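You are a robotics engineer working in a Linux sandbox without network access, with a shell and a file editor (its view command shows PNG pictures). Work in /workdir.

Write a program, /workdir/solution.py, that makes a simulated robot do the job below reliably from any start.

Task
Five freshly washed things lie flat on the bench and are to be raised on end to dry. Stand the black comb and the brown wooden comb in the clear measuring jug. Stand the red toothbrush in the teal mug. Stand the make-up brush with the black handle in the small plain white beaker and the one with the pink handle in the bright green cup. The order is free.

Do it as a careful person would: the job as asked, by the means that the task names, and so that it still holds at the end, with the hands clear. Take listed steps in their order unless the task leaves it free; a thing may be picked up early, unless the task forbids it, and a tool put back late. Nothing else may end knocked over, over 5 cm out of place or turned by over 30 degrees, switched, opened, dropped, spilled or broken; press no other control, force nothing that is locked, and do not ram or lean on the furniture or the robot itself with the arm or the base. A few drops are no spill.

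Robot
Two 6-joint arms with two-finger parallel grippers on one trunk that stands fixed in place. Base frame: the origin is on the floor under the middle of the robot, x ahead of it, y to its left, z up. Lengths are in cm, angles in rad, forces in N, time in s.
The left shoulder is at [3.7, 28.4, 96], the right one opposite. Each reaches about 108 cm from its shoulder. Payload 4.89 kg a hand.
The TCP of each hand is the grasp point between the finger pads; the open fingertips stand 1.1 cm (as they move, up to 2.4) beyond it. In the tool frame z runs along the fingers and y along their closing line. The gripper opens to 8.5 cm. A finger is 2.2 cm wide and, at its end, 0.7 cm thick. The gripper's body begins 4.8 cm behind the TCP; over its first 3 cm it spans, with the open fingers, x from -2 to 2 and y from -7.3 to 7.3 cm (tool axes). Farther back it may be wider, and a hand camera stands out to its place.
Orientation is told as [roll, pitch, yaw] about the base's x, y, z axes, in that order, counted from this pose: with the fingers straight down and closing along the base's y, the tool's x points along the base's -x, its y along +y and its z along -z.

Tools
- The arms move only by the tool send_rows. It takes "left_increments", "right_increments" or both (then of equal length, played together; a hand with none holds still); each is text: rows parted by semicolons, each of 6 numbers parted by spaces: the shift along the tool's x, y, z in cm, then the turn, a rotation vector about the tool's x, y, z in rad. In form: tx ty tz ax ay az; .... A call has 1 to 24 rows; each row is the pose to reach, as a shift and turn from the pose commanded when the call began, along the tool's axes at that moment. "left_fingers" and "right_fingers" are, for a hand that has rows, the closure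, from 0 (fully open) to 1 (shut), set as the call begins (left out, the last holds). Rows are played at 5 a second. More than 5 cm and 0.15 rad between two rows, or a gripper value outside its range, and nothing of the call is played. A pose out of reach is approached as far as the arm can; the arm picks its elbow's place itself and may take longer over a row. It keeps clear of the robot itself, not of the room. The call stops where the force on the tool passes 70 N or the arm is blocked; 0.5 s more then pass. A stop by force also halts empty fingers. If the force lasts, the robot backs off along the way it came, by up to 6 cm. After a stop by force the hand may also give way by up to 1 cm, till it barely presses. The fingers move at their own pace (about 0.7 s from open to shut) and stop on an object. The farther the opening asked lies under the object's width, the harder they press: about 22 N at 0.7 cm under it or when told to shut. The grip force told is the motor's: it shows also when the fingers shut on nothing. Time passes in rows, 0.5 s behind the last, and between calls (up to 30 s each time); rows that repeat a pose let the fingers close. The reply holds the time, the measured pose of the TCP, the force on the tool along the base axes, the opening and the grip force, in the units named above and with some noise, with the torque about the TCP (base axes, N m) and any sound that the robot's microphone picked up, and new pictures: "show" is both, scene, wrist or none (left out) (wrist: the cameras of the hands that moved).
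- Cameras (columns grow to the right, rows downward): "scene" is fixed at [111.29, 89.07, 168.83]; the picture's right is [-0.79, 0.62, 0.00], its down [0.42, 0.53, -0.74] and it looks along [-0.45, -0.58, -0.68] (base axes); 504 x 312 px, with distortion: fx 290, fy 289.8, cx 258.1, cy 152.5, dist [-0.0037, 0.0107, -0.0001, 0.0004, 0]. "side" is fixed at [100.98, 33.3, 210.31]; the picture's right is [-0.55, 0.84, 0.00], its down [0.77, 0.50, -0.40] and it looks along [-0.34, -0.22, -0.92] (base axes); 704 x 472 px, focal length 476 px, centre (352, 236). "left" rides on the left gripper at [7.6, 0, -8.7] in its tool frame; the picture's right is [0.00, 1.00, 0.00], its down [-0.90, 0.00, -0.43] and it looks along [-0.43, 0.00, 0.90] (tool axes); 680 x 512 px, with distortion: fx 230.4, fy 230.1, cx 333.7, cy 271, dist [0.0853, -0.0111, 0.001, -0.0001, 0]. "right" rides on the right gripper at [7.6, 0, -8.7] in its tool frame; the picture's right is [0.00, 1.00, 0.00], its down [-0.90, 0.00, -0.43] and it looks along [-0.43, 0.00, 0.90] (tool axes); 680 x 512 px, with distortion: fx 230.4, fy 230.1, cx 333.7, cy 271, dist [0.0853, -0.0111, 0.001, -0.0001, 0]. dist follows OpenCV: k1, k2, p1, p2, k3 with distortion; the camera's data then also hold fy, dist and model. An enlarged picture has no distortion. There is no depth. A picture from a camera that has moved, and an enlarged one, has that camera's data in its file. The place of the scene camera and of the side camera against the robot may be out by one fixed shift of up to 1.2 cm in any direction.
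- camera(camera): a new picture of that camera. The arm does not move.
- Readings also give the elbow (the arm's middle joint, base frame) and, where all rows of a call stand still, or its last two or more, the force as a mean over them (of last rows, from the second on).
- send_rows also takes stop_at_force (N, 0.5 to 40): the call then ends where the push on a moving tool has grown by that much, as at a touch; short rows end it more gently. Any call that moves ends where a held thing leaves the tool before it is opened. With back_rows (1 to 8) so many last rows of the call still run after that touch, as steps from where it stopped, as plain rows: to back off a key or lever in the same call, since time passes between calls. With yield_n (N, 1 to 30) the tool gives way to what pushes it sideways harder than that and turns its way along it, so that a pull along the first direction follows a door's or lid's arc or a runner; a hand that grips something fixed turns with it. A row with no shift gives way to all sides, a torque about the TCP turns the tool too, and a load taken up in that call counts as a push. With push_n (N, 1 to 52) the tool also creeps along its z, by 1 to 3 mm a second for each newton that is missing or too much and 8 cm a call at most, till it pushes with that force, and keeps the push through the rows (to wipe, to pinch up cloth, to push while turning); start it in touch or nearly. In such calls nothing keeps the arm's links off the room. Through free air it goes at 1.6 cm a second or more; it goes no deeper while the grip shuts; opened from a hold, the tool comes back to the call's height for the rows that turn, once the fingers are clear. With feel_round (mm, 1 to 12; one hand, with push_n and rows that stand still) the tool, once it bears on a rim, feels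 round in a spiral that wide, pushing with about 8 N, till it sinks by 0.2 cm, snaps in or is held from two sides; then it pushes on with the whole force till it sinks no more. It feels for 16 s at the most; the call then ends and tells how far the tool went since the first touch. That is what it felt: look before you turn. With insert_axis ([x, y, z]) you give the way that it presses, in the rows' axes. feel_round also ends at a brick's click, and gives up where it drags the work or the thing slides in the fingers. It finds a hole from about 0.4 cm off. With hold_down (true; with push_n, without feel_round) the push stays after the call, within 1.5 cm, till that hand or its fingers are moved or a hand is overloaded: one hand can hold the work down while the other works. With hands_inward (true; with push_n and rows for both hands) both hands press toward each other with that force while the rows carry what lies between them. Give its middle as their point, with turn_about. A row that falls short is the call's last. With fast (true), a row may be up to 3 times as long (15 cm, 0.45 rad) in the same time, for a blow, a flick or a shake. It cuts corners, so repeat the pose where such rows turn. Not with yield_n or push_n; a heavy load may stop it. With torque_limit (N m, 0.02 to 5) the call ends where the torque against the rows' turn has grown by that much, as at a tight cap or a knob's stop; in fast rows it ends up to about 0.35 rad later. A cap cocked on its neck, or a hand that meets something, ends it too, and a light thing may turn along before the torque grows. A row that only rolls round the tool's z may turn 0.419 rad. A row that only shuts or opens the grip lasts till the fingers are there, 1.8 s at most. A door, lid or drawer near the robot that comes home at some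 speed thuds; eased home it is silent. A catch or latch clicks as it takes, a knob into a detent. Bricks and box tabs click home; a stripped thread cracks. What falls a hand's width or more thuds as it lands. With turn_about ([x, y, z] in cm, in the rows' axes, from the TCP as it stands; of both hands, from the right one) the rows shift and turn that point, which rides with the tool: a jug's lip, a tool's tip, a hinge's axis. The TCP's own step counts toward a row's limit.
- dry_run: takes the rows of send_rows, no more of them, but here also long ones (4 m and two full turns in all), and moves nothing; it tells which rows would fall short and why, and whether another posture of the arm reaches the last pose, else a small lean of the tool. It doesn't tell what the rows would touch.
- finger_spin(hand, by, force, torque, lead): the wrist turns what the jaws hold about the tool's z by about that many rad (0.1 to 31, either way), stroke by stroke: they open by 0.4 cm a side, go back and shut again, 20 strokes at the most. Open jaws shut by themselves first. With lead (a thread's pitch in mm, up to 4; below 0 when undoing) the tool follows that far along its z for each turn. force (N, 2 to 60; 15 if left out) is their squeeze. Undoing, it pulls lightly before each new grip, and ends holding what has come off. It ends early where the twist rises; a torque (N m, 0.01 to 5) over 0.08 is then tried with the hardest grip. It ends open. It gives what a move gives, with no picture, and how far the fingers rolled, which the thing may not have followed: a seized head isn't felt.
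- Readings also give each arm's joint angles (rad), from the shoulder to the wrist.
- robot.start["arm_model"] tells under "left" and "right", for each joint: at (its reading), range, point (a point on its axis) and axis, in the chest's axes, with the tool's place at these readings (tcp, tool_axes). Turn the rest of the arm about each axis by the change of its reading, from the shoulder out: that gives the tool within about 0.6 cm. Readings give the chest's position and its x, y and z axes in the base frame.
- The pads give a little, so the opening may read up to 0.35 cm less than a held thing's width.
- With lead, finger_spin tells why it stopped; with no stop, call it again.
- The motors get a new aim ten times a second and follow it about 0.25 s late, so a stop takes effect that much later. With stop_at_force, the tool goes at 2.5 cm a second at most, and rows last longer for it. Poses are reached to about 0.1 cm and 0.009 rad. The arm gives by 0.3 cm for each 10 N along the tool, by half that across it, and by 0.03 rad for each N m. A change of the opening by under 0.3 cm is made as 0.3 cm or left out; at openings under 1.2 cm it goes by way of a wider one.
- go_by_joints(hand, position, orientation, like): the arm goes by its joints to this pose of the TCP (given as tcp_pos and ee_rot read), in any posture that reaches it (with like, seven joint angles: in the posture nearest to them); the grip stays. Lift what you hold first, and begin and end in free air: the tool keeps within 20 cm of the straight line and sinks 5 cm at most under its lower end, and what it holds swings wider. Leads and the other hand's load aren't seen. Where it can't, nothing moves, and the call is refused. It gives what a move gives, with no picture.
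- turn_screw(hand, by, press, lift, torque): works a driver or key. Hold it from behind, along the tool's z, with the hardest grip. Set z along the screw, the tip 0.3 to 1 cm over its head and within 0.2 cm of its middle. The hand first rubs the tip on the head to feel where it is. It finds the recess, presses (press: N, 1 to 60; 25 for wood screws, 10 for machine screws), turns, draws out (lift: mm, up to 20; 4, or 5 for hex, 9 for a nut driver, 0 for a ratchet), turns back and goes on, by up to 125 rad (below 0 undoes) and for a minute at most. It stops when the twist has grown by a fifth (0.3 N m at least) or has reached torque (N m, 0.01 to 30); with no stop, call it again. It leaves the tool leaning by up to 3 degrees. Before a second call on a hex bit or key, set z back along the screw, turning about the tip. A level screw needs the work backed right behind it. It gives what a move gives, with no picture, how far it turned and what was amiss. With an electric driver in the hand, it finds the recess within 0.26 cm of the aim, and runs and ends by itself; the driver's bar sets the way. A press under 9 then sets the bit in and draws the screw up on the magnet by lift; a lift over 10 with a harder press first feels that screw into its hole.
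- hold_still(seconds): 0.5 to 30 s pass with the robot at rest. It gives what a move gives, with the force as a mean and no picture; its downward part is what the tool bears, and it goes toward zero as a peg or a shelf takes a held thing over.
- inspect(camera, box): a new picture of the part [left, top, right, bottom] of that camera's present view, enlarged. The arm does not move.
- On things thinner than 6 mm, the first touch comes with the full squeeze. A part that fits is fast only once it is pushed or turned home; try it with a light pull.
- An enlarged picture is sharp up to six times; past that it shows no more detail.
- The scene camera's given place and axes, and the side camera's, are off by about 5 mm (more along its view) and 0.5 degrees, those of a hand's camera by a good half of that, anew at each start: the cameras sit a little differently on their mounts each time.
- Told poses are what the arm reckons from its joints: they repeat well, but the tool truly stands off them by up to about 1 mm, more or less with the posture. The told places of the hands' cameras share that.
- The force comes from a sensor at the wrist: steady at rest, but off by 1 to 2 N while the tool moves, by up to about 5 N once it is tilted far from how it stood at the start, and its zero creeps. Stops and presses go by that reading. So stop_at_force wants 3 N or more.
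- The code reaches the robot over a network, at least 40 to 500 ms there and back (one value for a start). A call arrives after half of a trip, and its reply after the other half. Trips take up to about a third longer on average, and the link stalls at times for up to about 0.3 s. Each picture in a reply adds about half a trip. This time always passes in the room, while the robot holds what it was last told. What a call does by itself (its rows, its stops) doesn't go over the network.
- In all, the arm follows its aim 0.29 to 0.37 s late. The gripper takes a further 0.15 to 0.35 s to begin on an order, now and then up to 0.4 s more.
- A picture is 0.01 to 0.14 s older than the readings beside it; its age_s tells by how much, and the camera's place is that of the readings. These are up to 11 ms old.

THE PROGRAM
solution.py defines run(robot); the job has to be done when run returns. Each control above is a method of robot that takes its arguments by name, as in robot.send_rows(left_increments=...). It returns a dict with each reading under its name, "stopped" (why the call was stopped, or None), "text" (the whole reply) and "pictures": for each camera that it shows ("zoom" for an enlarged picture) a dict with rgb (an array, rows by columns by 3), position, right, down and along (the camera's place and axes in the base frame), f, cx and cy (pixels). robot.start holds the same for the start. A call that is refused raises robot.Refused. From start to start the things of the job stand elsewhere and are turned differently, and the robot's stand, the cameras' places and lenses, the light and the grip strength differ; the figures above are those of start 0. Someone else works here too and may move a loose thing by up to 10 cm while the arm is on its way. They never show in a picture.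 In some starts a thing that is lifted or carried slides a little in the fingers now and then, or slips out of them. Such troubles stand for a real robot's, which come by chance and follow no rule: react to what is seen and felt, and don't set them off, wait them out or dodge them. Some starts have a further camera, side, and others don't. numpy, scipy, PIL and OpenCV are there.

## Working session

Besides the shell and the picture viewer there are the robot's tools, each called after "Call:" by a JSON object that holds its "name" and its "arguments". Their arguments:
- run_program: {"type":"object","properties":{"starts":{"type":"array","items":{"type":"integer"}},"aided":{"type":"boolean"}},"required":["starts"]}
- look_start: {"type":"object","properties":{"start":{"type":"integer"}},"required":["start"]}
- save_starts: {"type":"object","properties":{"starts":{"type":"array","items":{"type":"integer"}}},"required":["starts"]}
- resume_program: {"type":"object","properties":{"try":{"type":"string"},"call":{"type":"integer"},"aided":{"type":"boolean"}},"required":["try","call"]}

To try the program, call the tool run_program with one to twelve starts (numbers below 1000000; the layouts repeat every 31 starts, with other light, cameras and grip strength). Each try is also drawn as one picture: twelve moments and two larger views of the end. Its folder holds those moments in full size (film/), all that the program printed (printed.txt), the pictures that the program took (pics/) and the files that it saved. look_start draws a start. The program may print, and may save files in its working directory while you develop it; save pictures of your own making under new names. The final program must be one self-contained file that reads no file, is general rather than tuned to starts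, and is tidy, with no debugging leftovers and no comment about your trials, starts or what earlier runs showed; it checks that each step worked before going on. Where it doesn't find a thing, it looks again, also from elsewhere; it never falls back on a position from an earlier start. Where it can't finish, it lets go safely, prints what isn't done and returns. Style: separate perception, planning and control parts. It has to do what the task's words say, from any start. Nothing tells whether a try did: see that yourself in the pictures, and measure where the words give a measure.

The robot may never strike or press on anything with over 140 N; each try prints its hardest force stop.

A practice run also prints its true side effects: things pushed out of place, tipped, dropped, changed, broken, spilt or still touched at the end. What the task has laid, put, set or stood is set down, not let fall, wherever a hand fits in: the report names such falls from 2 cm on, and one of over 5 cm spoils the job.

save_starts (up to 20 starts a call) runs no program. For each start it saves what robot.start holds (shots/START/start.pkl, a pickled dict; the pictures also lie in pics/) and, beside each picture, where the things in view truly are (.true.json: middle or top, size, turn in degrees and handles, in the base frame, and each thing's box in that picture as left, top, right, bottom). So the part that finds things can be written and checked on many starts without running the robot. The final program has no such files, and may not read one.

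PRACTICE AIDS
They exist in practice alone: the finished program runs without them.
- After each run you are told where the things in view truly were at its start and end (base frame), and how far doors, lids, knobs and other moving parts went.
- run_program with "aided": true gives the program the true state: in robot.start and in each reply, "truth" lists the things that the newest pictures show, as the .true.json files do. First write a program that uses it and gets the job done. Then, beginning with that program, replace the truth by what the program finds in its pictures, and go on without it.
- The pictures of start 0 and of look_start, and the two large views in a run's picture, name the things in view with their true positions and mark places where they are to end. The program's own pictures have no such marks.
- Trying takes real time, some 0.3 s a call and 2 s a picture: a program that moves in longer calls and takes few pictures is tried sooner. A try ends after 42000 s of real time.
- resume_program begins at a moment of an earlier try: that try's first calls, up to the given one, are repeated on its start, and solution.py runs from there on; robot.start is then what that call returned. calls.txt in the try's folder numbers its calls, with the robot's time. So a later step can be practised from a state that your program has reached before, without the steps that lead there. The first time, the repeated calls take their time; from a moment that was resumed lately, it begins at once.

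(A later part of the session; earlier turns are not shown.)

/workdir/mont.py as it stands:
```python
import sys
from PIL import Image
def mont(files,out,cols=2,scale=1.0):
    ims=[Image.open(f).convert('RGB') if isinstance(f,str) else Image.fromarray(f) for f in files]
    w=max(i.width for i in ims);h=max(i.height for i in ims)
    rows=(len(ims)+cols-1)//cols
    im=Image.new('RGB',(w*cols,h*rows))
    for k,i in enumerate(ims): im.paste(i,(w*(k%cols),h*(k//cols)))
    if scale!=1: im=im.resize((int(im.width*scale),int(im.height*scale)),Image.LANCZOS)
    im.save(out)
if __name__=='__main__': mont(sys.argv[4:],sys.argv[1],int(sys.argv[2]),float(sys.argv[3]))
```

View /workdir/m1.png

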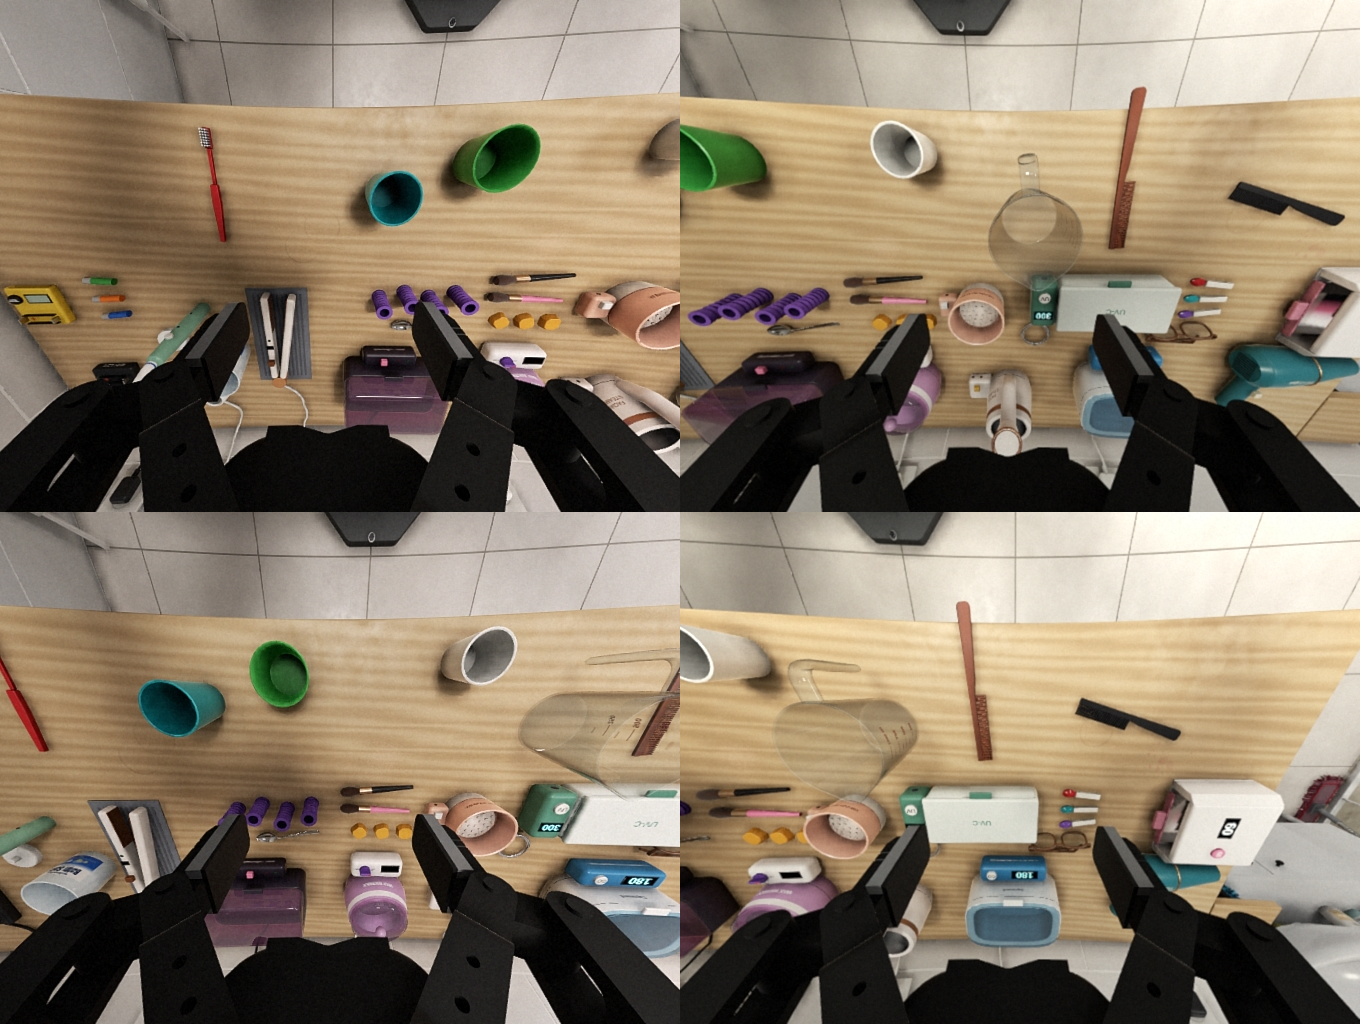

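View /workdir/m2.png

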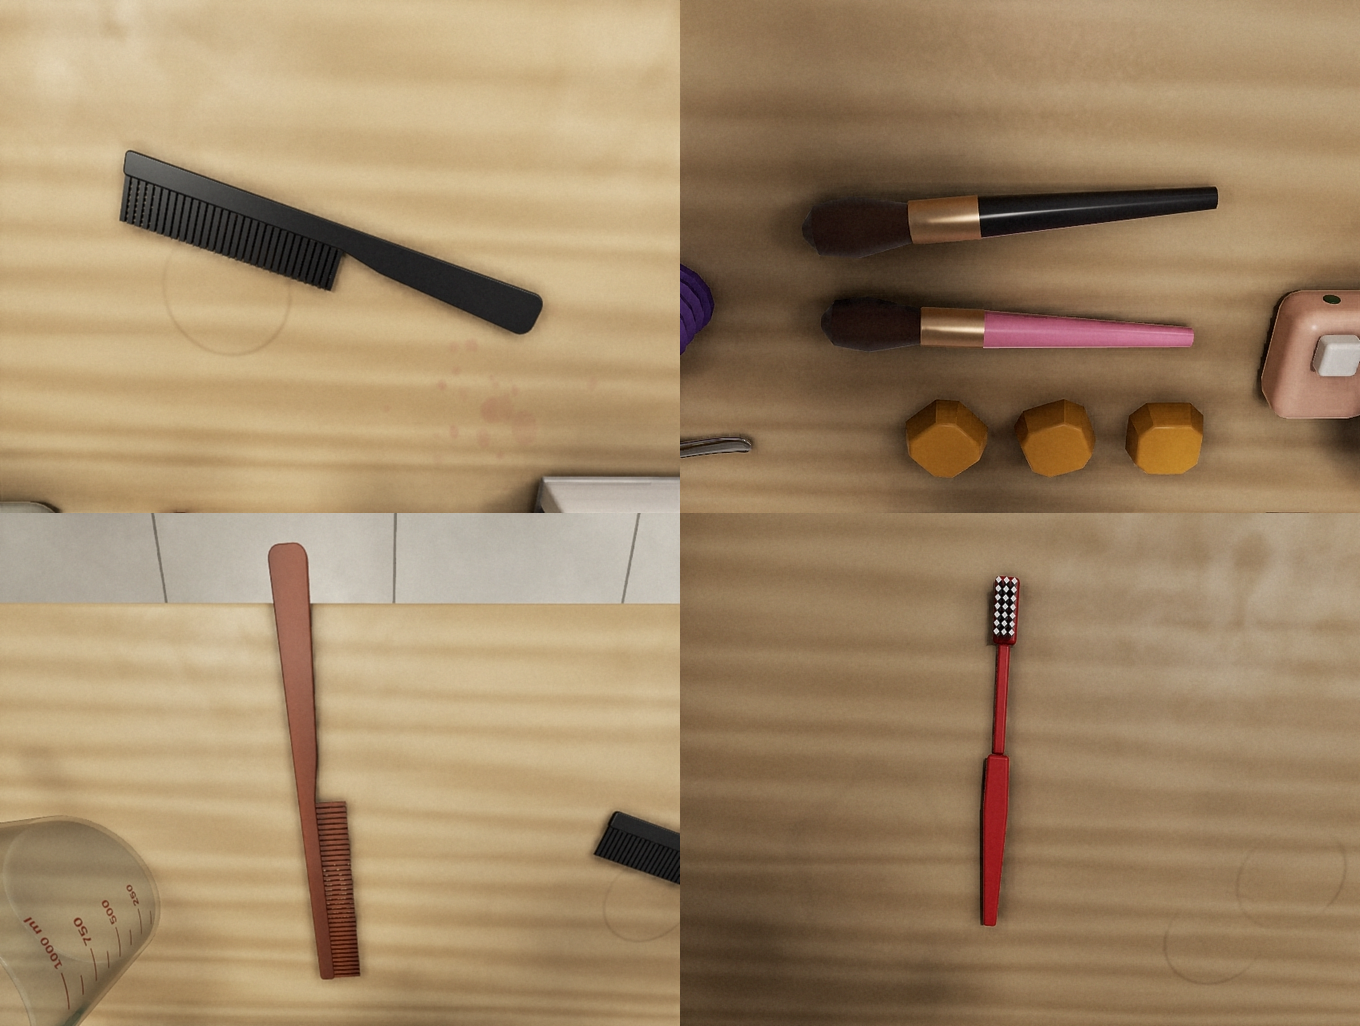

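```bash
cd /workdir; cat > meas.py <<'E'
import pickle,numpy as np,cv2
from mont import mont
log=pickle.load(open('runs/003_start0/log.pkl','rb'))
def proj(p,P):
    d=P-p['position']; z=d@p['along']; x=d@p['right']/z; y=d@p['down']/z
    if 'dist' in p:
        k1,k2,p1,p2,k3=p['dist']; r=x*x+y*y; g=1+k1*r+k2*r*r
        x,y=x*g+2*p1*x*y+p2*(r+2*x*x),y*g+p1*(r+2*y*y)+2*p2*x*y
    return np.stack([p['f']*x+p['cx'],p.get('fy',p['f'])*y+p['cy']],-1)
zs=[r['pictures']['zoom'] for r in log if 'zoom' in r['pictures']]
out=[]
for p,c,yaw in [(zs[0],[72.5,65.1,86.4],72+180),(zs[2],[67.7,38.8,86.4],-176+180),(zs[1],[86.3,-6,86.9],-86),(zs[1],[91.2,-6,86.9],-95),(zs[3],[69.8,-64.9,86.7],176)]:
    a=np.radians(yaw);u=np.array([np.cos(a),np.sin(a),0]);v=np.array([-u[1],u[0],0])
    S,T=np.meshgrid(np.arange(-13,13,.02),np.arange(2.2,-2.2,-.02))
    uv=proj(p,np.array(c)+S[...,None]*u+T[...,None]*v).astype('f4')
    im=cv2.remap(p['rgb'],uv[...,0],uv[...,1],cv2.INTER_CUBIC)
    im=(255*(im/255.)**.7).astype('u1')
    for s in range(-13,13): cv2.line(im,(int((s+13)*50),0),(int((s+13)*50),220),(0,0,255) if s else (255,0,0),1); cv2.putText(im,str(s),(int((s+13)*50)+2,12),0,.4,(0,0,0))
    for t in (-2,-1,0,1,2): cv2.line(im,(0,int(110-t*50)),(1300,int(110-t*50)),(0,0,255),1)
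    out.append(im)
mont(out,'m1.png',1)
E
python3 meas.py
```

```text
(no output)
```

View /workdir/m1.png

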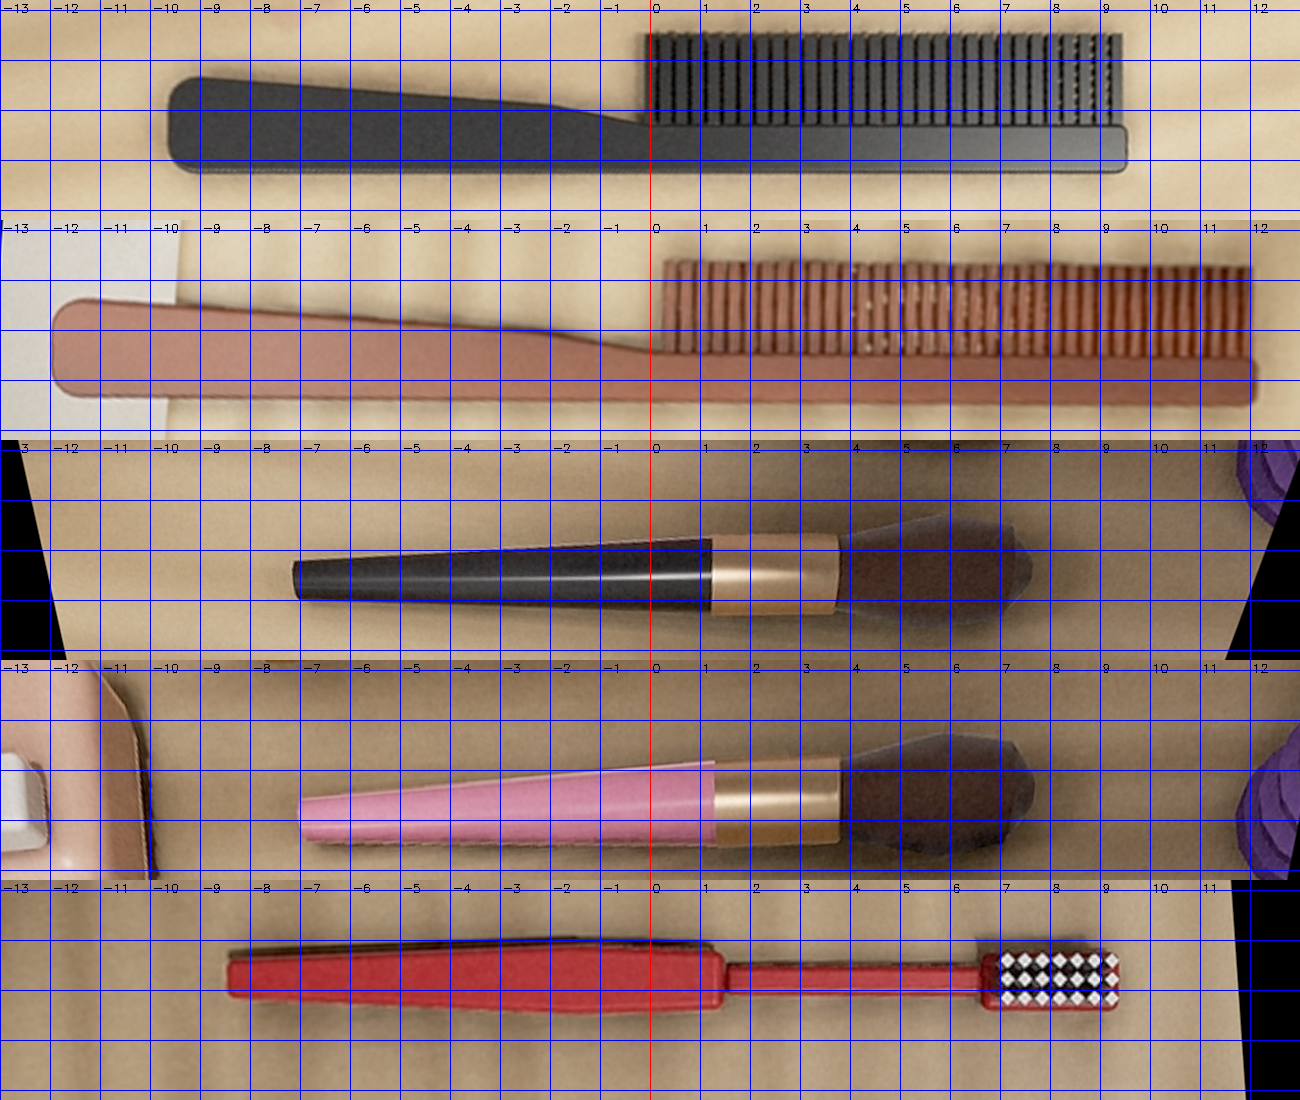

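View /workdir/runs/003_start0/film.png

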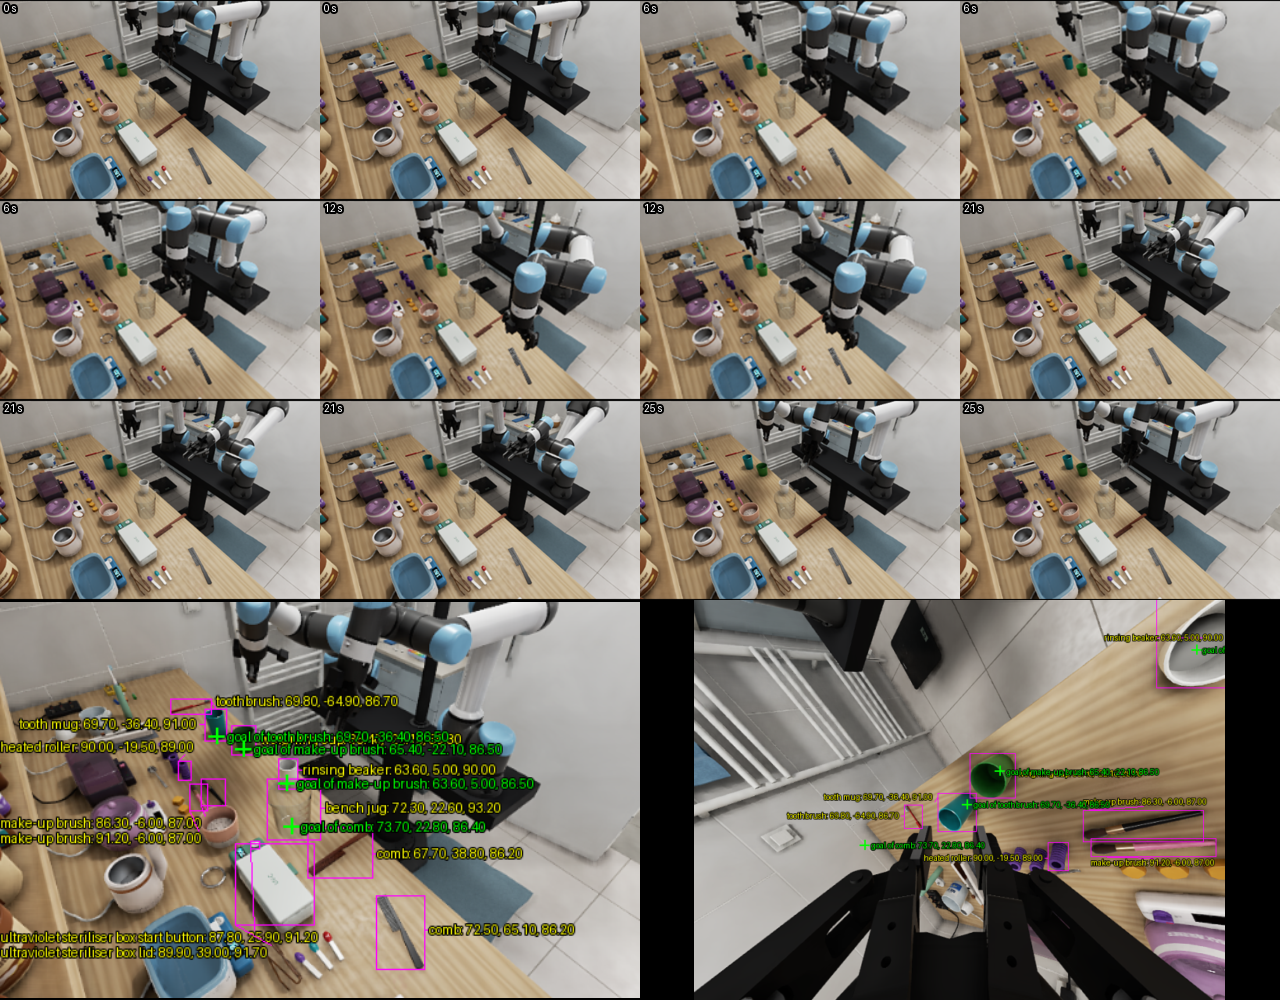

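```bash
cd /workdir; cat > solution.py <<'E'
import numpy as np, pickle
from scipy.spatial.transform import Rotation as Rot
R0=np.diag([-1.,1,-1])
def pose(r,h): return np.array(r[h+'_tcp_pos']), Rot.from_euler('xyz',r[h+'_ee_rot']).as_matrix()@R0
def run(robot):
    log=[robot.start]
    cur={h:pose(robot.start,h) for h in ('left','right')}
    def go(show=None,fingers=None,**tg):
        n=1
        for h,(p,e) in tg.items():
            R=Rot.from_euler('xyz',e).as_matrix()@R0
            n=max(n,int(np.linalg.norm(np.array(p)-cur[h][0])/4)+1,int(Rot.from_matrix(cur[h][1].T@R).magnitude()/0.12)+1)
        kw={}
        for h,(p,e) in tg.items():
            R=Rot.from_euler('xyz',e).as_matrix()@R0
            d=cur[h][1].T@(np.array(p)-cur[h][0]); w=Rot.from_matrix(cur[h][1].T@R).as_rotvec()
            kw[h+'_increments']=';'.join(' '.join('%.4f'%v for v in np.r_[d,w]*min(1,k/n)) for k in range(1,n+4))
            cur[h]=(np.array(p,float),R)
            if fingers is not None: kw[h+'_fingers']=fingers
        if show: kw['show']=show
        r=robot.send_rows(**kw); log.append(r); print(r['stopped'],[np.round(pose(r,h)[0]-cur[h][0],2) for h in tg]); return r
    go('wrist',left=([68,12,120],[0,0,0]),right=([68,-62,120],[0,0,0]))
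    go('wrist',left=([81,25,118],[0,-.1,0]),right=([81,-45,118],[0,-.1,0]))
    go('wrist',left=([68,42,120],[0,0,0]),right=([68,-28,120],[0,0,0]))
    go('wrist',left=([81,58,118],[0,-.1,0]),right=([77,-8,117],[0,-.15,0]))
    pickle.dump(log,open('log.pkl','wb'))
E
```

```text
(no output)
```

Call:
{"name": "run_program", "arguments": {"starts": [1,7,10,13,20,25,26,29], "aided": true}}

```text
start 1: the program ran to its end; ended at 13 s after 4 calls; force stops 0; side effects: none; picture: runs/004_start1/film.png
truly, at the start (base frame, cm): toothbrush middle [83.5, -50.8, 86.7], turned 64.0 degrees; tooth mug top [85.1, -31.5, 86.5], turned -30.0 degrees; comb middle [83.9, 49.8, 86.2], turned -92.0 degrees; bench jug top [71.7, 16.0, 86.4], turned 163.0 degrees; comb middle [69.0, 41.0, 86.2], turned -60.0 degrees; make-up brush middle [91.3, -11.0, 87.0], turned -86.0 degrees; rinse beaker top [78.6, -4.4, 86.5], turned -144.0 degrees; make-up brush middle [96.2, -11.0, 87.0], turned -95.0 degrees; soda cup top [71.2, -29.2, 86.5], turned -101.0 degrees; bench jug middle [70.3, 16.4, 93.2], turned 163.0 degrees; weighing cup middle [71.2, -29.2, 89.8], turned -101.0 degrees; rinsing beaker middle [78.6, -4.4, 90.0], turned -144.0 degrees; tooth mug middle [85.1, -31.5, 91.0], turned -30.0 degrees
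truly, at the end (base frame, cm): toothbrush middle [83.5, -50.8, 86.7], turned 64.0 degrees; tooth mug top [85.1, -31.5, 86.5], turned -30.0 degrees; comb middle [83.9, 49.8, 86.2], turned -92.0 degrees; bench jug top [71.7, 16.0, 86.4], turned 163.0 degrees; comb middle [69.0, 41.0, 86.2], turned -60.0 degrees; make-up brush middle [91.3, -11.0, 87.0], turned -86.0 degrees; rinse beaker top [78.6, -4.4, 86.5], turned -144.0 degrees; make-up brush middle [96.2, -11.0, 87.0], turned -95.0 degrees; soda cup top [71.2, -29.2, 86.5], turned -101.0 degrees; rinsing beaker middle [78.6, -4.4, 90.0], turned -144.0 degrees; gel nail swatch middle [92.0, 53.8, 86.5], turned -96.0 degrees; bench jug middle [70.3, 16.4, 93.2], turned 163.0 degrees; brush washer switch middle [95.8, 1.1, 89.3], slid to 0.0 (shut 0.0, open 1.8); gel nail swatch middle [95.5, 53.8, 86.5], turned -88.0 degrees; weighing cup middle [71.2, -29.2, 89.8], turned -101.0 degrees; tooth mug middle [85.1, -31.5, 91.0], turned -30.0 degrees
truly, parts that move: ultraviolet steriliser box start button slides from 0 (shut) to 3 (open) mm: -0 at the start, -0 to -0 on the way, -0 at the end; electric toothbrush power button slides from 0 (shut) to 3 (open) mm: -0 at the start, -0 to -0 on the way, -0 at the end; brush washer pad turns from 0 (shut) to 360 (open) degrees: 0 at the start, 0 to 0 on the way, 0 at the end; brush washer switch slides from 0 (shut) to 18 (open) mm: 0 at the start, 0 to 0 on the way, 0 at the end; ultraviolet steriliser box lid turns from 0 (shut) to 100 (open) degrees: -0 at the start, -0 to -0 on the way, -0 at the end
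None [array([-0.05,  0.  , -0.06]), array([-0.09,  0.03, -0.01])]
None [array([-0.03,  0.01, -0.02]), array([0.03, 0.  , 0.  ])]
None [array([-0.03, -0.04, -0.02]), array([-0.03,  0.01,  0.01])]
None [array([-0.04,  0.02, -0.04]), array([0.01, 0.03, 0.01])]

start 7: the program ran to its end; ended at 13 s after 4 calls; force stops 0; side effects: none; picture: runs/004_start7/film.png
truly, at the start (base frame, cm): toothbrush middle [67.4, -61.3, 86.7], turned 140.0 degrees; tooth mug top [61.2, -25.3, 86.5], turned -117.0 degrees; comb middle [63.3, 65.3, 86.2], turned -137.0 degrees; bench jug top [68.9, 37.7, 86.4], turned 65.0 degrees; comb middle [55.7, 32.0, 86.2], turned -85.0 degrees; make-up brush middle [81.3, -6.0, 87.0], turned -86.0 degrees; rinse beaker top [62.8, 10.8, 86.5], turned -95.0 degrees; make-up brush middle [86.2, -6.0, 87.0], turned -95.0 degrees; soda cup top [63.4, -8.1, 86.5], turned -53.0 degrees; rinsing beaker middle [62.8, 10.8, 90.0], turned -95.0 degrees; tooth mug middle [61.2, -25.3, 91.0], turned -117.0 degrees; bench jug middle [69.5, 39.0, 93.2], turned 65.0 degrees; weighing cup middle [63.4, -8.1, 89.8], turned -53.0 degrees; ultraviolet steriliser box start button middle [82.8, 25.9, 91.2], slid to -0.0 (shut 0.0, open 0.3); brush washer pad middle [87.0, 13.0, 89.3], turned to 0.0 degrees (shut 0.0, open 360.0); ultraviolet steriliser box lid middle [84.9, 39.0, 91.7], turned to -0.0 degrees (shut 0.0, open 100.0)
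truly, at the end (base frame, cm): toothbrush middle [67.4, -61.3, 86.7], turned 140.0 degrees; tooth mug top [61.2, -25.3, 86.5], turned -117.0 degrees; comb middle [63.3, 65.3, 86.2], turned -137.0 degrees; bench jug top [68.9, 37.7, 86.4], turned 65.0 degrees; comb middle [55.7, 32.0, 86.2], turned -85.0 degrees; make-up brush middle [81.3, -6.0, 87.0], turned -86.0 degrees; rinse beaker top [62.8, 10.8, 86.5], turned -95.0 degrees; make-up brush middle [86.2, -6.0, 87.0], turned -95.0 degrees; soda cup top [63.4, -8.1, 86.5], turned -53.0 degrees; weighing cup middle [63.4, -8.1, 89.8], turned -53.0 degrees; heated roller middle [85.0, -19.5, 89.0], turned -90.0 degrees; gel nail swatch middle [82.0, 58.8, 86.5], turned -96.0 degrees; gel nail swatch middle [85.5, 58.8, 86.5], turned -88.0 degrees; brush washer switch middle [85.8, 6.1, 89.3], slid to 0.0 (shut 0.0, open 1.8); pair of spectacles middle [94.0, 55.0, 88.1], turned -86.0 degrees; gel nail swatch middle [89.0, 58.8, 86.5], turned -80.0 degrees
truly, parts that move: ultraviolet steriliser box start button slides from 0 (shut) to 3 (open) mm: -0 at the start, -0 to -0 on the way, -0 at the end; brush washer pad turns from 0 (shut) to 360 (open) degrees: 0 at the start, 0 to 0 on the way, 0 at the end; ultraviolet steriliser box lid turns from 0 (shut) to 100 (open) degrees: -0 at the start, -0 to -0 on the way, -0 at the end; electric toothbrush power button slides from 0 (shut) to 3 (open) mm: -0 at the start, -0 to -0 on the way, -0 at the end; brush washer switch slides from 0 (shut) to 18 (open) mm: 0 at the start, 0 to 0 on the way, 0 at the end
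None [array([-0.01,  0.05, -0.03]), array([0.04, 0.03, 0.01])]
None [array([ 0.02,  0.06, -0.01]), array([0.03, 0.  , 0.02])]
None [array([-0.08, -0.02, -0.05]), array([0.02, 0.06, 0.01])]
None [array([-0.07,  0.06, -0.02]), array([-0.01,  0.04, -0.03])]

start 10: the program ran to its end; ended at 14 s after 4 calls; force stops 0; side effects: none; picture: runs/004_start10/film.png
truly, at the start (base frame, cm): toothbrush middle [69.7, -45.2, 86.7], turned -119.0 degrees; tooth mug top [57.1, -25.9, 86.5], turned -14.0 degrees; comb middle [66.4, 51.7, 86.2], turned 85.0 degrees; bench jug top [70.2, 12.7, 86.4], turned -1.0 degrees; comb middle [56.4, 48.4, 86.2], turned -87.0 degrees; make-up brush middle [81.3, -6.0, 87.0], turned -86.0 degrees; rinse beaker top [55.8, 20.8, 86.5], turned 107.0 degrees; make-up brush middle [86.2, -6.0, 87.0], turned -95.0 degrees; soda cup top [68.0, -6.6, 86.5], turned -156.0 degrees; tooth mug middle [57.1, -25.9, 91.0], turned -14.0 degrees; weighing cup middle [68.0, -6.6, 89.8], turned -156.0 degrees; ultraviolet steriliser box lid middle [84.9, 39.0, 91.7], turned to -0.0 degrees (shut 0.0, open 100.0); rinsing beaker middle [55.8, 20.8, 90.0], turned 107.0 degrees; ultraviolet steriliser box start button middle [82.8, 25.9, 91.2], slid to -0.0 (shut 0.0, open 0.3); ultraviolet steriliser box middle [85.0, 36.6, 88.5], turned -90.0 degrees; heated roller middle [85.0, -19.5, 89.0], turned -90.0 degrees
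truly, at the end (base frame, cm): toothbrush middle [69.7, -45.2, 86.7], turned -119.0 degrees; comb middle [66.4, 51.7, 86.2], turned 85.0 degrees; bench jug top [70.2, 12.7, 86.4], turned -1.0 degrees; comb middle [56.4, 48.4, 86.2], turned -87.0 degrees; make-up brush middle [81.3, -6.0, 87.0], turned -86.0 degrees; make-up brush middle [86.2, -6.0, 87.0], turned -95.0 degrees; soda cup top [68.0, -6.6, 86.5], turned -156.0 degrees; weighing cup middle [68.0, -6.6, 89.8], turned -156.0 degrees; heated roller middle [85.0, -19.5, 89.0], turned -90.0 degrees; gel nail swatch middle [82.0, 58.8, 86.5], turned -96.0 degrees; gel nail swatch middle [85.5, 58.8, 86.5], turned -88.0 degrees; brush washer switch middle [85.8, 6.1, 89.3], slid to 0.0 (shut 0.0, open 1.8); bench jug middle [71.7, 12.7, 93.2], turned -1.0 degrees; pair of spectacles middle [94.0, 55.0, 88.1], turned -86.0 degrees; gel nail swatch middle [89.0, 58.8, 86.5], turned -80.0 degrees; ultraviolet steriliser box lid middle [84.9, 39.0, 91.7], turned to -0.0 degrees (shut 0.0, open 100.0)
truly, parts that move: ultraviolet steriliser box lid turns from 0 (shut) to 100 (open) degrees: -0 at the start, -0 to -0 on the way, -0 at the end; ultraviolet steriliser box start button slides from 0 (shut) to 3 (open) mm: -0 at the start, -0 to -0 on the way, -0 at the end; electric toothbrush power button slides from 0 (shut) to 3 (open) mm: -0 at the start, -0 to -0 on the way, -0 at the end; brush washer switch slides from 0 (shut) to 18 (open) mm: 0 at the start, 0 to 0 on the way, 0 at the end; brush washer pad turns from 0 (shut) to 360 (open) degrees: 0 at the start, 0 to 0 on the way, 0 at the end
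None [array([-0.05, -0.03,  0.01]), array([-0.05,  0.01,  0.  ])]
None [array([ 0.02, -0.02,  0.  ]), array([0.  , 0.03, 0.  ])]
None [array([-0.05,  0.01, -0.01]), array([ 0.  , -0.02, -0.02])]
None [array([-0.05, -0.08, -0.03]), array([-0.01,  0.01, -0.01])]

start 13: the program ran to its end; ended at 12 s after 4 calls; force stops 0; side effects: none; picture: runs/004_start13/film.png
truly, at the start (base frame, cm): toothbrush middle [80.7, -61.3, 86.7], turned -170.0 degrees; tooth mug top [68.9, -44.8, 86.5], turned 149.0 degrees; comb middle [77.3, 49.1, 86.2], turned -31.0 degrees; bench jug top [80.4, 15.9, 86.4], turned -96.0 degrees; comb middle [68.4, 13.6, 86.2], turned 95.0 degrees; make-up brush middle [91.3, -16.0, 87.0], turned -86.0 degrees; rinse beaker top [78.7, -2.1, 86.5], turned -108.0 degrees; make-up brush middle [96.2, -16.0, 87.0], turned -95.0 degrees; soda cup top [81.3, -23.9, 86.5], turned 43.0 degrees; tooth mug middle [68.9, -44.8, 91.0], turned 149.0 degrees; bench jug middle [80.3, 14.4, 93.2], turned -96.0 degrees; weighing cup middle [81.3, -23.9, 89.8], turned 43.0 degrees; rinsing beaker middle [78.7, -2.1, 90.0], turned -108.0 degrees; heated roller middle [95.0, -39.9, 89.0], turned -90.0 degrees; heated roller middle [95.0, -29.5, 89.0], turned -90.0 degrees; heated roller middle [96.2, -34.7, 89.0], turned -90.0 degrees
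truly, at the end (base frame, cm): toothbrush middle [80.7, -61.3, 86.7], turned -170.0 degrees; tooth mug top [68.9, -44.8, 86.5], turned 149.0 degrees; comb middle [77.3, 49.1, 86.2], turned -31.0 degrees; bench jug top [80.4, 15.9, 86.4], turned -96.0 degrees; comb middle [68.4, 13.6, 86.2], turned 95.0 degrees; make-up brush middle [91.3, -16.0, 87.0], turned -86.0 degrees; rinse beaker top [78.7, -2.1, 86.5], turned -108.0 degrees; make-up brush middle [96.2, -16.0, 87.0], turned -95.0 degrees; soda cup top [81.3, -23.9, 86.5], turned 43.0 degrees; rinsing beaker middle [78.7, -2.1, 90.0], turned -108.0 degrees; weighing cup middle [81.3, -23.9, 89.8], turned 43.0 degrees; bench jug middle [80.3, 14.4, 93.2], turned -96.0 degrees; brush washer switch middle [95.8, -3.9, 89.3], slid to 0.0 (shut 0.0, open 1.8); gel nail swatch middle [92.0, 48.8, 86.5], turned -96.0 degrees; nail lamp timer button middle [100.5, 73.0, 93.0], slid to -0.0 (shut 0.0, open 0.3); nail lamp middle [97.0, 73.0, 89.4], turned 0.0 degrees
truly, parts that move: ultraviolet steriliser box start button slides from 0 (shut) to 3 (open) mm: -0 at the start, -0 to -0 on the way, -0 at the end; ultraviolet steriliser box lid turns from 0 (shut) to 100 (open) degrees: -0 at the start, -0 to -0 on the way, -0 at the end; brush washer pad turns from 0 (shut) to 360 (open) degrees: 0 at the start, 0 to 0 on the way, 0 at the end; brush washer switch slides from 0 (shut) to 18 (open) mm: 0 at the start, 0 to 0 on the way, 0 at the end; nail lamp timer button slides from 0 (shut) to 3 (open) mm: -0 at the start, -0 to -0 on the way, -0 at the end
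None [array([-0.03, -0.02, -0.02]), array([-0.04, -0.01,  0.02])]
None [array([-0.05,  0.01, -0.02]), array([ 0.02,  0.07, -0.03])]
None [array([ 0.01,  0.01, -0.05]), array([ 0.04, -0.01,  0.01])]
None [array([-0.01,  0.01,  0.  ]), array([-0.06,  0.04, -0.01])]

start 20: the program ran to its end; ended at 14 s after 4 calls; force stops 0; side effects: none; picture: runs/004_start20/film.png
truly, at the start (base frame, cm): toothbrush middle [60.0, -37.6, 86.7], turned -35.0 degrees; tooth mug top [74.0, -18.0, 86.5], turned 96.0 degrees; comb middle [67.8, 35.6, 86.2], turned -2.0 degrees; bench jug top [65.5, 16.0, 86.4], turned 120.0 degrees; comb middle [62.3, 51.9, 86.2], turned 103.0 degrees; make-up brush middle [81.3, -11.0, 87.0], turned -86.0 degrees; rinse beaker top [64.8, -5.6, 86.5], turned -73.0 degrees; make-up brush middle [86.2, -11.0, 87.0], turned -95.0 degrees; soda cup top [62.0, -16.0, 86.5], turned -90.0 degrees; bench jug middle [64.8, 17.3, 93.2], turned 120.0 degrees; weighing cup middle [62.0, -16.0, 89.8], turned -90.0 degrees; rinsing beaker middle [64.8, -5.6, 90.0], turned -73.0 degrees; tooth mug middle [74.0, -18.0, 91.0], turned 96.0 degrees; ultraviolet steriliser box start button middle [82.8, 20.9, 91.2], slid to -0.0 (shut 0.0, open 0.3); heated roller middle [85.0, -24.5, 89.0], turned -90.0 degrees; ultraviolet steriliser box lid middle [84.9, 34.0, 91.7], turned to -0.0 degrees (shut 0.0, open 100.0)
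truly, at the end (base frame, cm): toothbrush middle [60.0, -37.6, 86.7], turned -35.0 degrees; tooth mug top [74.0, -18.0, 86.5], turned 96.0 degrees; comb middle [67.8, 35.6, 86.2], turned -2.0 degrees; bench jug top [65.5, 16.0, 86.4], turned 120.0 degrees; comb middle [62.3, 51.9, 86.2], turned 103.0 degrees; make-up brush middle [81.3, -11.0, 87.0], turned -86.0 degrees; rinse beaker top [64.8, -5.6, 86.5], turned -73.0 degrees; make-up brush middle [86.2, -11.0, 87.0], turned -95.0 degrees; soda cup top [62.0, -16.0, 86.5], turned -90.0 degrees; tooth mug middle [74.0, -18.0, 91.0], turned 96.0 degrees; rinsing beaker middle [64.8, -5.6, 90.0], turned -73.0 degrees; brush washer switch middle [85.8, 1.1, 89.3], slid to 0.0 (shut 0.0, open 1.8); gel nail swatch middle [82.0, 53.8, 86.5], turned -96.0 degrees; gel nail swatch middle [85.5, 53.8, 86.5], turned -88.0 degrees; weighing cup middle [62.0, -16.0, 89.8], turned -90.0 degrees; gel nail swatch middle [89.0, 53.8, 86.5], turned -80.0 degrees
truly, parts that move: ultraviolet steriliser box start button slides from 0 (shut) to 3 (open) mm: -0 at the start, -0 to -0 on the way, -0 at the end; ultraviolet steriliser box lid turns from 0 (shut) to 100 (open) degrees: -0 at the start, -0 to -0 on the way, -0 at the end; brush washer pad turns from 0 (shut) to 360 (open) degrees: 0 at the start, 0 to 0 on the way, 0 at the end; brush washer switch slides from 0 (shut) to 18 (open) mm: 0 at the start, 0 to 0 on the way, 0 at the end
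None [array([-0.01,  0.04, -0.02]), array([0.05, 0.01, 0.04])]
None [array([-0.02,  0.05, -0.03]), array([ 0.01, -0.02,  0.02])]
None [array([-0.03, -0.02, -0.04]), array([-0.04,  0.02,  0.01])]
None [array([-0.05, -0.02,  0.  ]), array([-0.03,  0.06, -0.03])]

start 25: the program ran to its end; ended at 13 s after 4 calls; force stops 0; side effects: none; picture: runs/004_start25/film.png
truly, at the start (base frame, cm): toothbrush middle [84.1, -61.5, 86.7], turned -87.0 degrees; tooth mug top [79.4, -43.2, 86.5], turned -20.0 degrees; comb middle [80.0, 50.7, 86.2], turned 88.0 degrees; bench jug top [68.9, 19.8, 86.4], turned 8.0 degrees; comb middle [70.6, 51.8, 86.2], turned 76.0 degrees; make-up brush middle [91.3, -6.0, 87.0], turned -86.0 degrees; rinse beaker top [82.4, -1.9, 86.5], turned 48.0 degrees; make-up brush middle [96.2, -6.0, 87.0], turned -95.0 degrees; soda cup top [71.5, 4.0, 86.5], turned -100.0 degrees; bench jug middle [70.4, 20.0, 93.2], turned 8.0 degrees; weighing cup middle [71.5, 4.0, 89.8], turned -100.0 degrees; tooth mug middle [79.4, -43.2, 91.0], turned -20.0 degrees; rinsing beaker middle [82.4, -1.9, 90.0], turned 48.0 degrees; heated roller middle [95.0, -29.9, 89.0], turned -90.0 degrees; heated roller middle [95.0, -19.5, 89.0], turned -90.0 degrees; heated roller middle [96.2, -24.7, 89.0], turned -90.0 degrees
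truly, at the end (base frame, cm): toothbrush middle [84.1, -61.5, 86.7], turned -87.0 degrees; tooth mug top [79.4, -43.2, 86.5], turned -20.0 degrees; comb middle [80.0, 50.7, 86.2], turned 88.0 degrees; bench jug top [68.9, 19.8, 86.4], turned 8.0 degrees; comb middle [70.6, 51.8, 86.2], turned 76.0 degrees; make-up brush middle [91.3, -6.0, 87.0], turned -86.0 degrees; rinse beaker top [82.4, -1.9, 86.5], turned 48.0 degrees; make-up brush middle [96.2, -6.0, 87.0], turned -95.0 degrees; soda cup top [71.5, 4.0, 86.5], turned -100.0 degrees; rinsing beaker middle [82.4, -1.9, 90.0], turned 48.0 degrees; weighing cup middle [71.5, 4.0, 89.8], turned -100.0 degrees; gel nail swatch middle [92.0, 58.8, 86.5], turned -96.0 degrees; gel nail swatch middle [95.5, 58.8, 86.5], turned -88.0 degrees; heated roller middle [95.0, -19.5, 89.0], turned -90.0 degrees; ultraviolet steriliser box lid middle [94.9, 39.0, 91.7], turned to -0.0 degrees (shut 0.0, open 100.0); gel nail swatch middle [99.0, 58.8, 86.5], turned -80.0 degrees
truly, parts that move: electric toothbrush power button slides from 0 (shut) to 3 (open) mm: -0 at the start, -0 to -0 on the way, -0 at the end; ultraviolet steriliser box start button slides from 0 (shut) to 3 (open) mm: -0 at the start, -0 to -0 on the way, -0 at the end; ultraviolet steriliser box lid turns from 0 (shut) to 100 (open) degrees: -0 at the start, -0 to -0 on the way, -0 at the end; brush washer pad turns from 0 (shut) to 360 (open) degrees: 0 at the start, 0 to 0 on the way, 0 at the end
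None [array([-0.02,  0.05, -0.04]), array([-0.05,  0.  ,  0.05])]
None [array([-0.05,  0.01, -0.01]), array([-0.01, -0.03,  0.03])]
None [array([-0.02, -0.01, -0.01]), array([ 0.  , -0.02,  0.04])]
None [array([-0.05, -0.01, -0.01]), array([-0.05, -0.03, -0.01])]

start 26: the program ran to its end; ended at 13 s after 4 calls; force stops 0; side effects: none; picture: runs/004_start26/film.png
truly, at the start (base frame, cm): toothbrush middle [71.3, -51.2, 86.7], turned 163.0 degrees; tooth mug top [83.9, -15.0, 86.5], turned 169.0 degrees; comb middle [78.0, 42.2, 86.2], turned 62.0 degrees; bench jug top [81.7, 16.2, 86.4], turned -96.0 degrees; comb middle [65.5, 38.7, 86.2], turned -80.0 degrees; make-up brush middle [91.3, -11.0, 87.0], turned -86.0 degrees; rinse beaker top [79.0, -1.8, 86.5], turned -17.0 degrees; make-up brush middle [96.2, -11.0, 87.0], turned -95.0 degrees; soda cup top [80.0, -27.9, 86.5], turned 82.0 degrees; bench jug middle [81.5, 14.7, 93.2], turned -96.0 degrees; rinsing beaker middle [79.0, -1.8, 90.0], turned -17.0 degrees; weighing cup middle [80.0, -27.9, 89.8], turned 82.0 degrees; ultraviolet steriliser box start button middle [92.8, 20.9, 91.2], slid to -0.0 (shut 0.0, open 0.3); tooth mug middle [83.9, -15.0, 91.0], turned 169.0 degrees
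truly, at the end (base frame, cm): toothbrush middle [71.3, -51.2, 86.7], turned 163.0 degrees; tooth mug top [83.9, -15.0, 86.5], turned 169.0 degrees; comb middle [78.0, 42.2, 86.2], turned 62.0 degrees; bench jug top [81.7, 16.2, 86.4], turned -96.0 degrees; comb middle [65.5, 38.7, 86.2], turned -80.0 degrees; make-up brush middle [91.3, -11.0, 87.0], turned -86.0 degrees; rinse beaker top [79.0, -1.8, 86.5], turned -17.0 degrees; make-up brush middle [96.2, -11.0, 87.0], turned -95.0 degrees; soda cup top [80.0, -27.9, 86.5], turned 82.0 degrees; rinsing beaker middle [79.0, -1.8, 90.0], turned -17.0 degrees; tooth mug middle [83.9, -15.0, 91.0], turned 169.0 degrees; gel nail swatch middle [92.0, 53.8, 86.5], turned -96.0 degrees; bench jug middle [81.5, 14.7, 93.2], turned -96.0 degrees; weighing cup middle [80.0, -27.9, 89.8], turned 82.0 degrees; brush washer switch middle [95.8, 1.1, 89.3], slid to 0.0 (shut 0.0, open 1.8); gel nail swatch middle [95.5, 53.8, 86.5], turned -88.0 degrees
truly, parts that move: ultraviolet steriliser box start button slides from 0 (shut) to 3 (open) mm: -0 at the start, -0 to -0 on the way, -0 at the end; electric toothbrush power button slides from 0 (shut) to 3 (open) mm: -0 at the start, -0 to -0 on the way, -0 at the end; brush washer pad turns from 0 (shut) to 360 (open) degrees: 0 at the start, 0 to 0 on the way, 0 at the end; brush washer switch slides from 0 (shut) to 18 (open) mm: 0 at the start, 0 to 0 on the way, 0 at the end; ultraviolet steriliser box lid turns from 0 (shut) to 100 (open) degrees: -0 at the start, -0 to -0 on the way, -0 at the end
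None [array([-0.05, -0.03, -0.08]), array([-0.02,  0.05,  0.01])]
None [array([-0.01,  0.03, -0.07]), array([-0.01,  0.07,  0.01])]
None [array([-0.01, -0.07, -0.06]), array([-0.03,  0.01,  0.01])]
None [array([-0.04,  0.01, -0.03]), array([-0.03,  0.03,  0.  ])]

start 29: the program ran to its end; ended at 11 s after 4 calls; force stops 0; side effects: none; picture: runs/004_start29/film.png
truly, at the start (base frame, cm): toothbrush middle [70.7, -28.4, 86.7], turned -10.0 degrees; tooth mug top [56.6, -43.5, 86.5], turned 136.0 degrees; comb middle [71.3, 55.5, 86.2], turned -136.0 degrees; bench jug top [69.0, 10.0, 86.4], turned 90.0 degrees; comb middle [57.4, 10.0, 86.2], turned 94.0 degrees; make-up brush middle [81.3, -16.0, 87.0], turned -86.0 degrees; rinse beaker top [74.7, -12.7, 86.5], turned -99.0 degrees; make-up brush middle [86.2, -16.0, 87.0], turned -95.0 degrees; soda cup top [59.0, -9.1, 86.5], turned 130.0 degrees; tooth mug middle [56.6, -43.5, 91.0], turned 136.0 degrees; bench jug middle [69.0, 11.4, 93.2], turned 90.0 degrees; weighing cup middle [59.0, -9.1, 89.8], turned 130.0 degrees; ultraviolet steriliser box start button middle [82.8, 15.9, 91.2], slid to -0.0 (shut 0.0, open 0.3); rinsing beaker middle [74.7, -12.7, 90.0], turned -99.0 degrees; ultraviolet steriliser box lid middle [84.9, 29.0, 91.7], turned to -0.0 degrees (shut 0.0, open 100.0); heated roller middle [85.0, -29.5, 89.0], turned -90.0 degrees
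truly, at the end (base frame, cm): toothbrush middle [70.7, -28.4, 86.7], turned -10.0 degrees; tooth mug top [56.6, -43.5, 86.5], turned 136.0 degrees; comb middle [71.3, 55.5, 86.2], turned -136.0 degrees; bench jug top [69.0, 10.0, 86.4], turned 90.0 degrees; comb middle [57.4, 10.0, 86.2], turned 94.0 degrees; make-up brush middle [81.3, -16.0, 87.0], turned -86.0 degrees; rinse beaker top [74.7, -12.7, 86.5], turned -99.0 degrees; make-up brush middle [86.2, -16.0, 87.0], turned -95.0 degrees; soda cup top [59.0, -9.1, 86.5], turned 130.0 degrees; rinsing beaker middle [74.7, -12.7, 90.0], turned -99.0 degrees; brush washer switch middle [85.8, -3.9, 89.3], slid to 0.0 (shut 0.0, open 1.8); nail lamp timer button middle [90.5, 73.0, 93.0], slid to -0.0 (shut 0.0, open 0.3); brush washer pad middle [87.0, 3.0, 89.3], turned to 0.0 degrees (shut 0.0, open 360.0); bench jug middle [69.0, 11.4, 93.2], turned 90.0 degrees; brush washer middle [87.0, 1.4, 89.8], turned -90.0 degrees; nail lamp middle [87.0, 73.0, 89.4], turned 0.0 degrees
truly, parts that move: ultraviolet steriliser box start button slides from 0 (shut) to 3 (open) mm: -0 at the start, -0 to -0 on the way, -0 at the end; ultraviolet steriliser box lid turns from 0 (shut) to 100 (open) degrees: -0 at the start, -0 to -0 on the way, -0 at the end; brush washer pad turns from 0 (shut) to 360 (open) degrees: 0 at the start, 0 to 0 on the way, 0 at the end; brush washer switch slides from 0 (shut) to 18 (open) mm: 0 at the start, 0 to 0 on the way, 0 at the end; nail lamp timer button slides from 0 (shut) to 3 (open) mm: -0 at the start, -0 to -0 on the way, -0 at the end
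None [array([-0.03, -0.02,  0.  ]), array([-0.02, -0.03, -0.01])]
None [array([-0.04,  0.01,  0.  ]), array([ 0.01, -0.03,  0.  ])]
None [array([0.  , 0.  , 0.02]), array([-0.02, -0.05,  0.02])]
None [array([-0.04, -0.03,  0.03]), array([-0.04,  0.04,  0.01])]
```

```bash
cd /workdir; cat > dev.py <<'E'
import pickle,glob,numpy as np,cv2,json
from mont import mont
def truth_of(things,th=None):
    th={} if th is None else th
    for t in things:
        n=t['name']
        if 'top' in t:
            n={'bench jug':'jug','rinse beaker':'beaker','tooth mug':'mug','soda cup':'cup'}.get(n)
            if n: th[n]=dict(xy=np.array(t['top'][:2]),yaw=np.radians(t['yaw']))
        elif n in('comb','toothbrush','make-up brush') and 'size' in t:
            yaw=np.radians(t['yaw'])
            if n=='comb': n='brown comb' if t['size'][0]>22 else 'black comb'; yaw+=np.pi
            if n=='make-up brush': n='black brush' if t['yaw']==-86 else 'pink brush'
            th[n]=dict(xy=np.array(t['centre'][:2]),yaw=yaw)
    return th
def surveys():
    out={}
    for d in sorted(glob.glob('/workdir/runs/004_start*')):
        log=pickle.load(open(d+'/log.pkl','rb')); th={}
        for r in log: truth_of(r['truth'],th)
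        out[int(d.split('start')[1])]=(log,th)
    return out
def proj(p,P):
    d=P-p['position']; z=d@p['along']; x=d@p['right']/z; y=d@p['down']/z
    if 'dist' in p:
        k1,k2,p1,p2,k3=p['dist']; r=x*x+y*y; g=1+k1*r+k2*r*r
        x,y=x*g+2*p1*x*y+p2*(r+2*x*x),y*g+p1*(r+2*y*y)+2*p2*x*y
    return np.stack([p['f']*x+p['cx'],p.get('fy',p['f'])*y+p['cy']],-1)
E
python3 - <<'E'
from dev import *
S=surveys(); out=[]
for s,(log,th) in S.items():
    for k in (1,2,3):
        p=log[k]['pictures']['left']; c=proj(p,np.r_[th['jug']['xy'],95]).astype(int)
        im=cv2.copyMakeBorder(p['rgb'],120,120,120,120,0)[c[1]+30:c[1]+210,c[0]+10:c[0]+230]
        out.append(im)
    print(s,[ (p['f'],p['cx'],p['cy'],p['dist'].round(3).tolist()) for p in log[1]['pictures'].values()])
mont(out,'m1.png',6,1.1)
E
```

```text
1 [(230.4, 333.7, 271.0, [0.085, -0.011, 0.001, -0.0, 0.0]), (230.4, 333.7, 271.0, [0.085, -0.011, 0.001, -0.0, 0.0])]
10 [(230.4, 333.7, 271.0, [0.085, -0.011, 0.001, -0.0, 0.0]), (230.4, 333.7, 271.0, [0.085, -0.011, 0.001, -0.0, 0.0])]
13 [(230.4, 333.7, 271.0, [0.085, -0.011, 0.001, -0.0, 0.0]), (230.4, 333.7, 271.0, [0.085, -0.011, 0.001, -0.0, 0.0])]
20 [(230.4, 333.7, 271.0, [0.085, -0.011, 0.001, -0.0, 0.0]), (230.4, 333.7, 271.0, [0.085, -0.011, 0.001, -0.0, 0.0])]
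25 [(230.4, 333.7, 271.0, [0.085, -0.011, 0.001, -0.0, 0.0]), (230.4, 333.7, 271.0, [0.085, -0.011, 0.001, -0.0, 0.0])]
26 [(230.4, 333.7, 271.0, [0.085, -0.011, 0.001, -0.0, 0.0]), (230.4, 333.7, 271.0, [0.085, -0.011, 0.001, -0.0, 0.0])]
29 [(230.4, 333.7, 271.0, [0.085, -0.011, 0.001, -0.0, 0.0]), (230.4, 333.7, 271.0, [0.085, -0.011, 0.001, -0.0, 0.0])]
7 [(230.4, 333.7, 271.0, [0.085, -0.011, 0.001, -0.0, 0.0]), (230.4, 333.7, 271.0, [0.085, -0.011, 0.001, -0.0, 0.0])]
```

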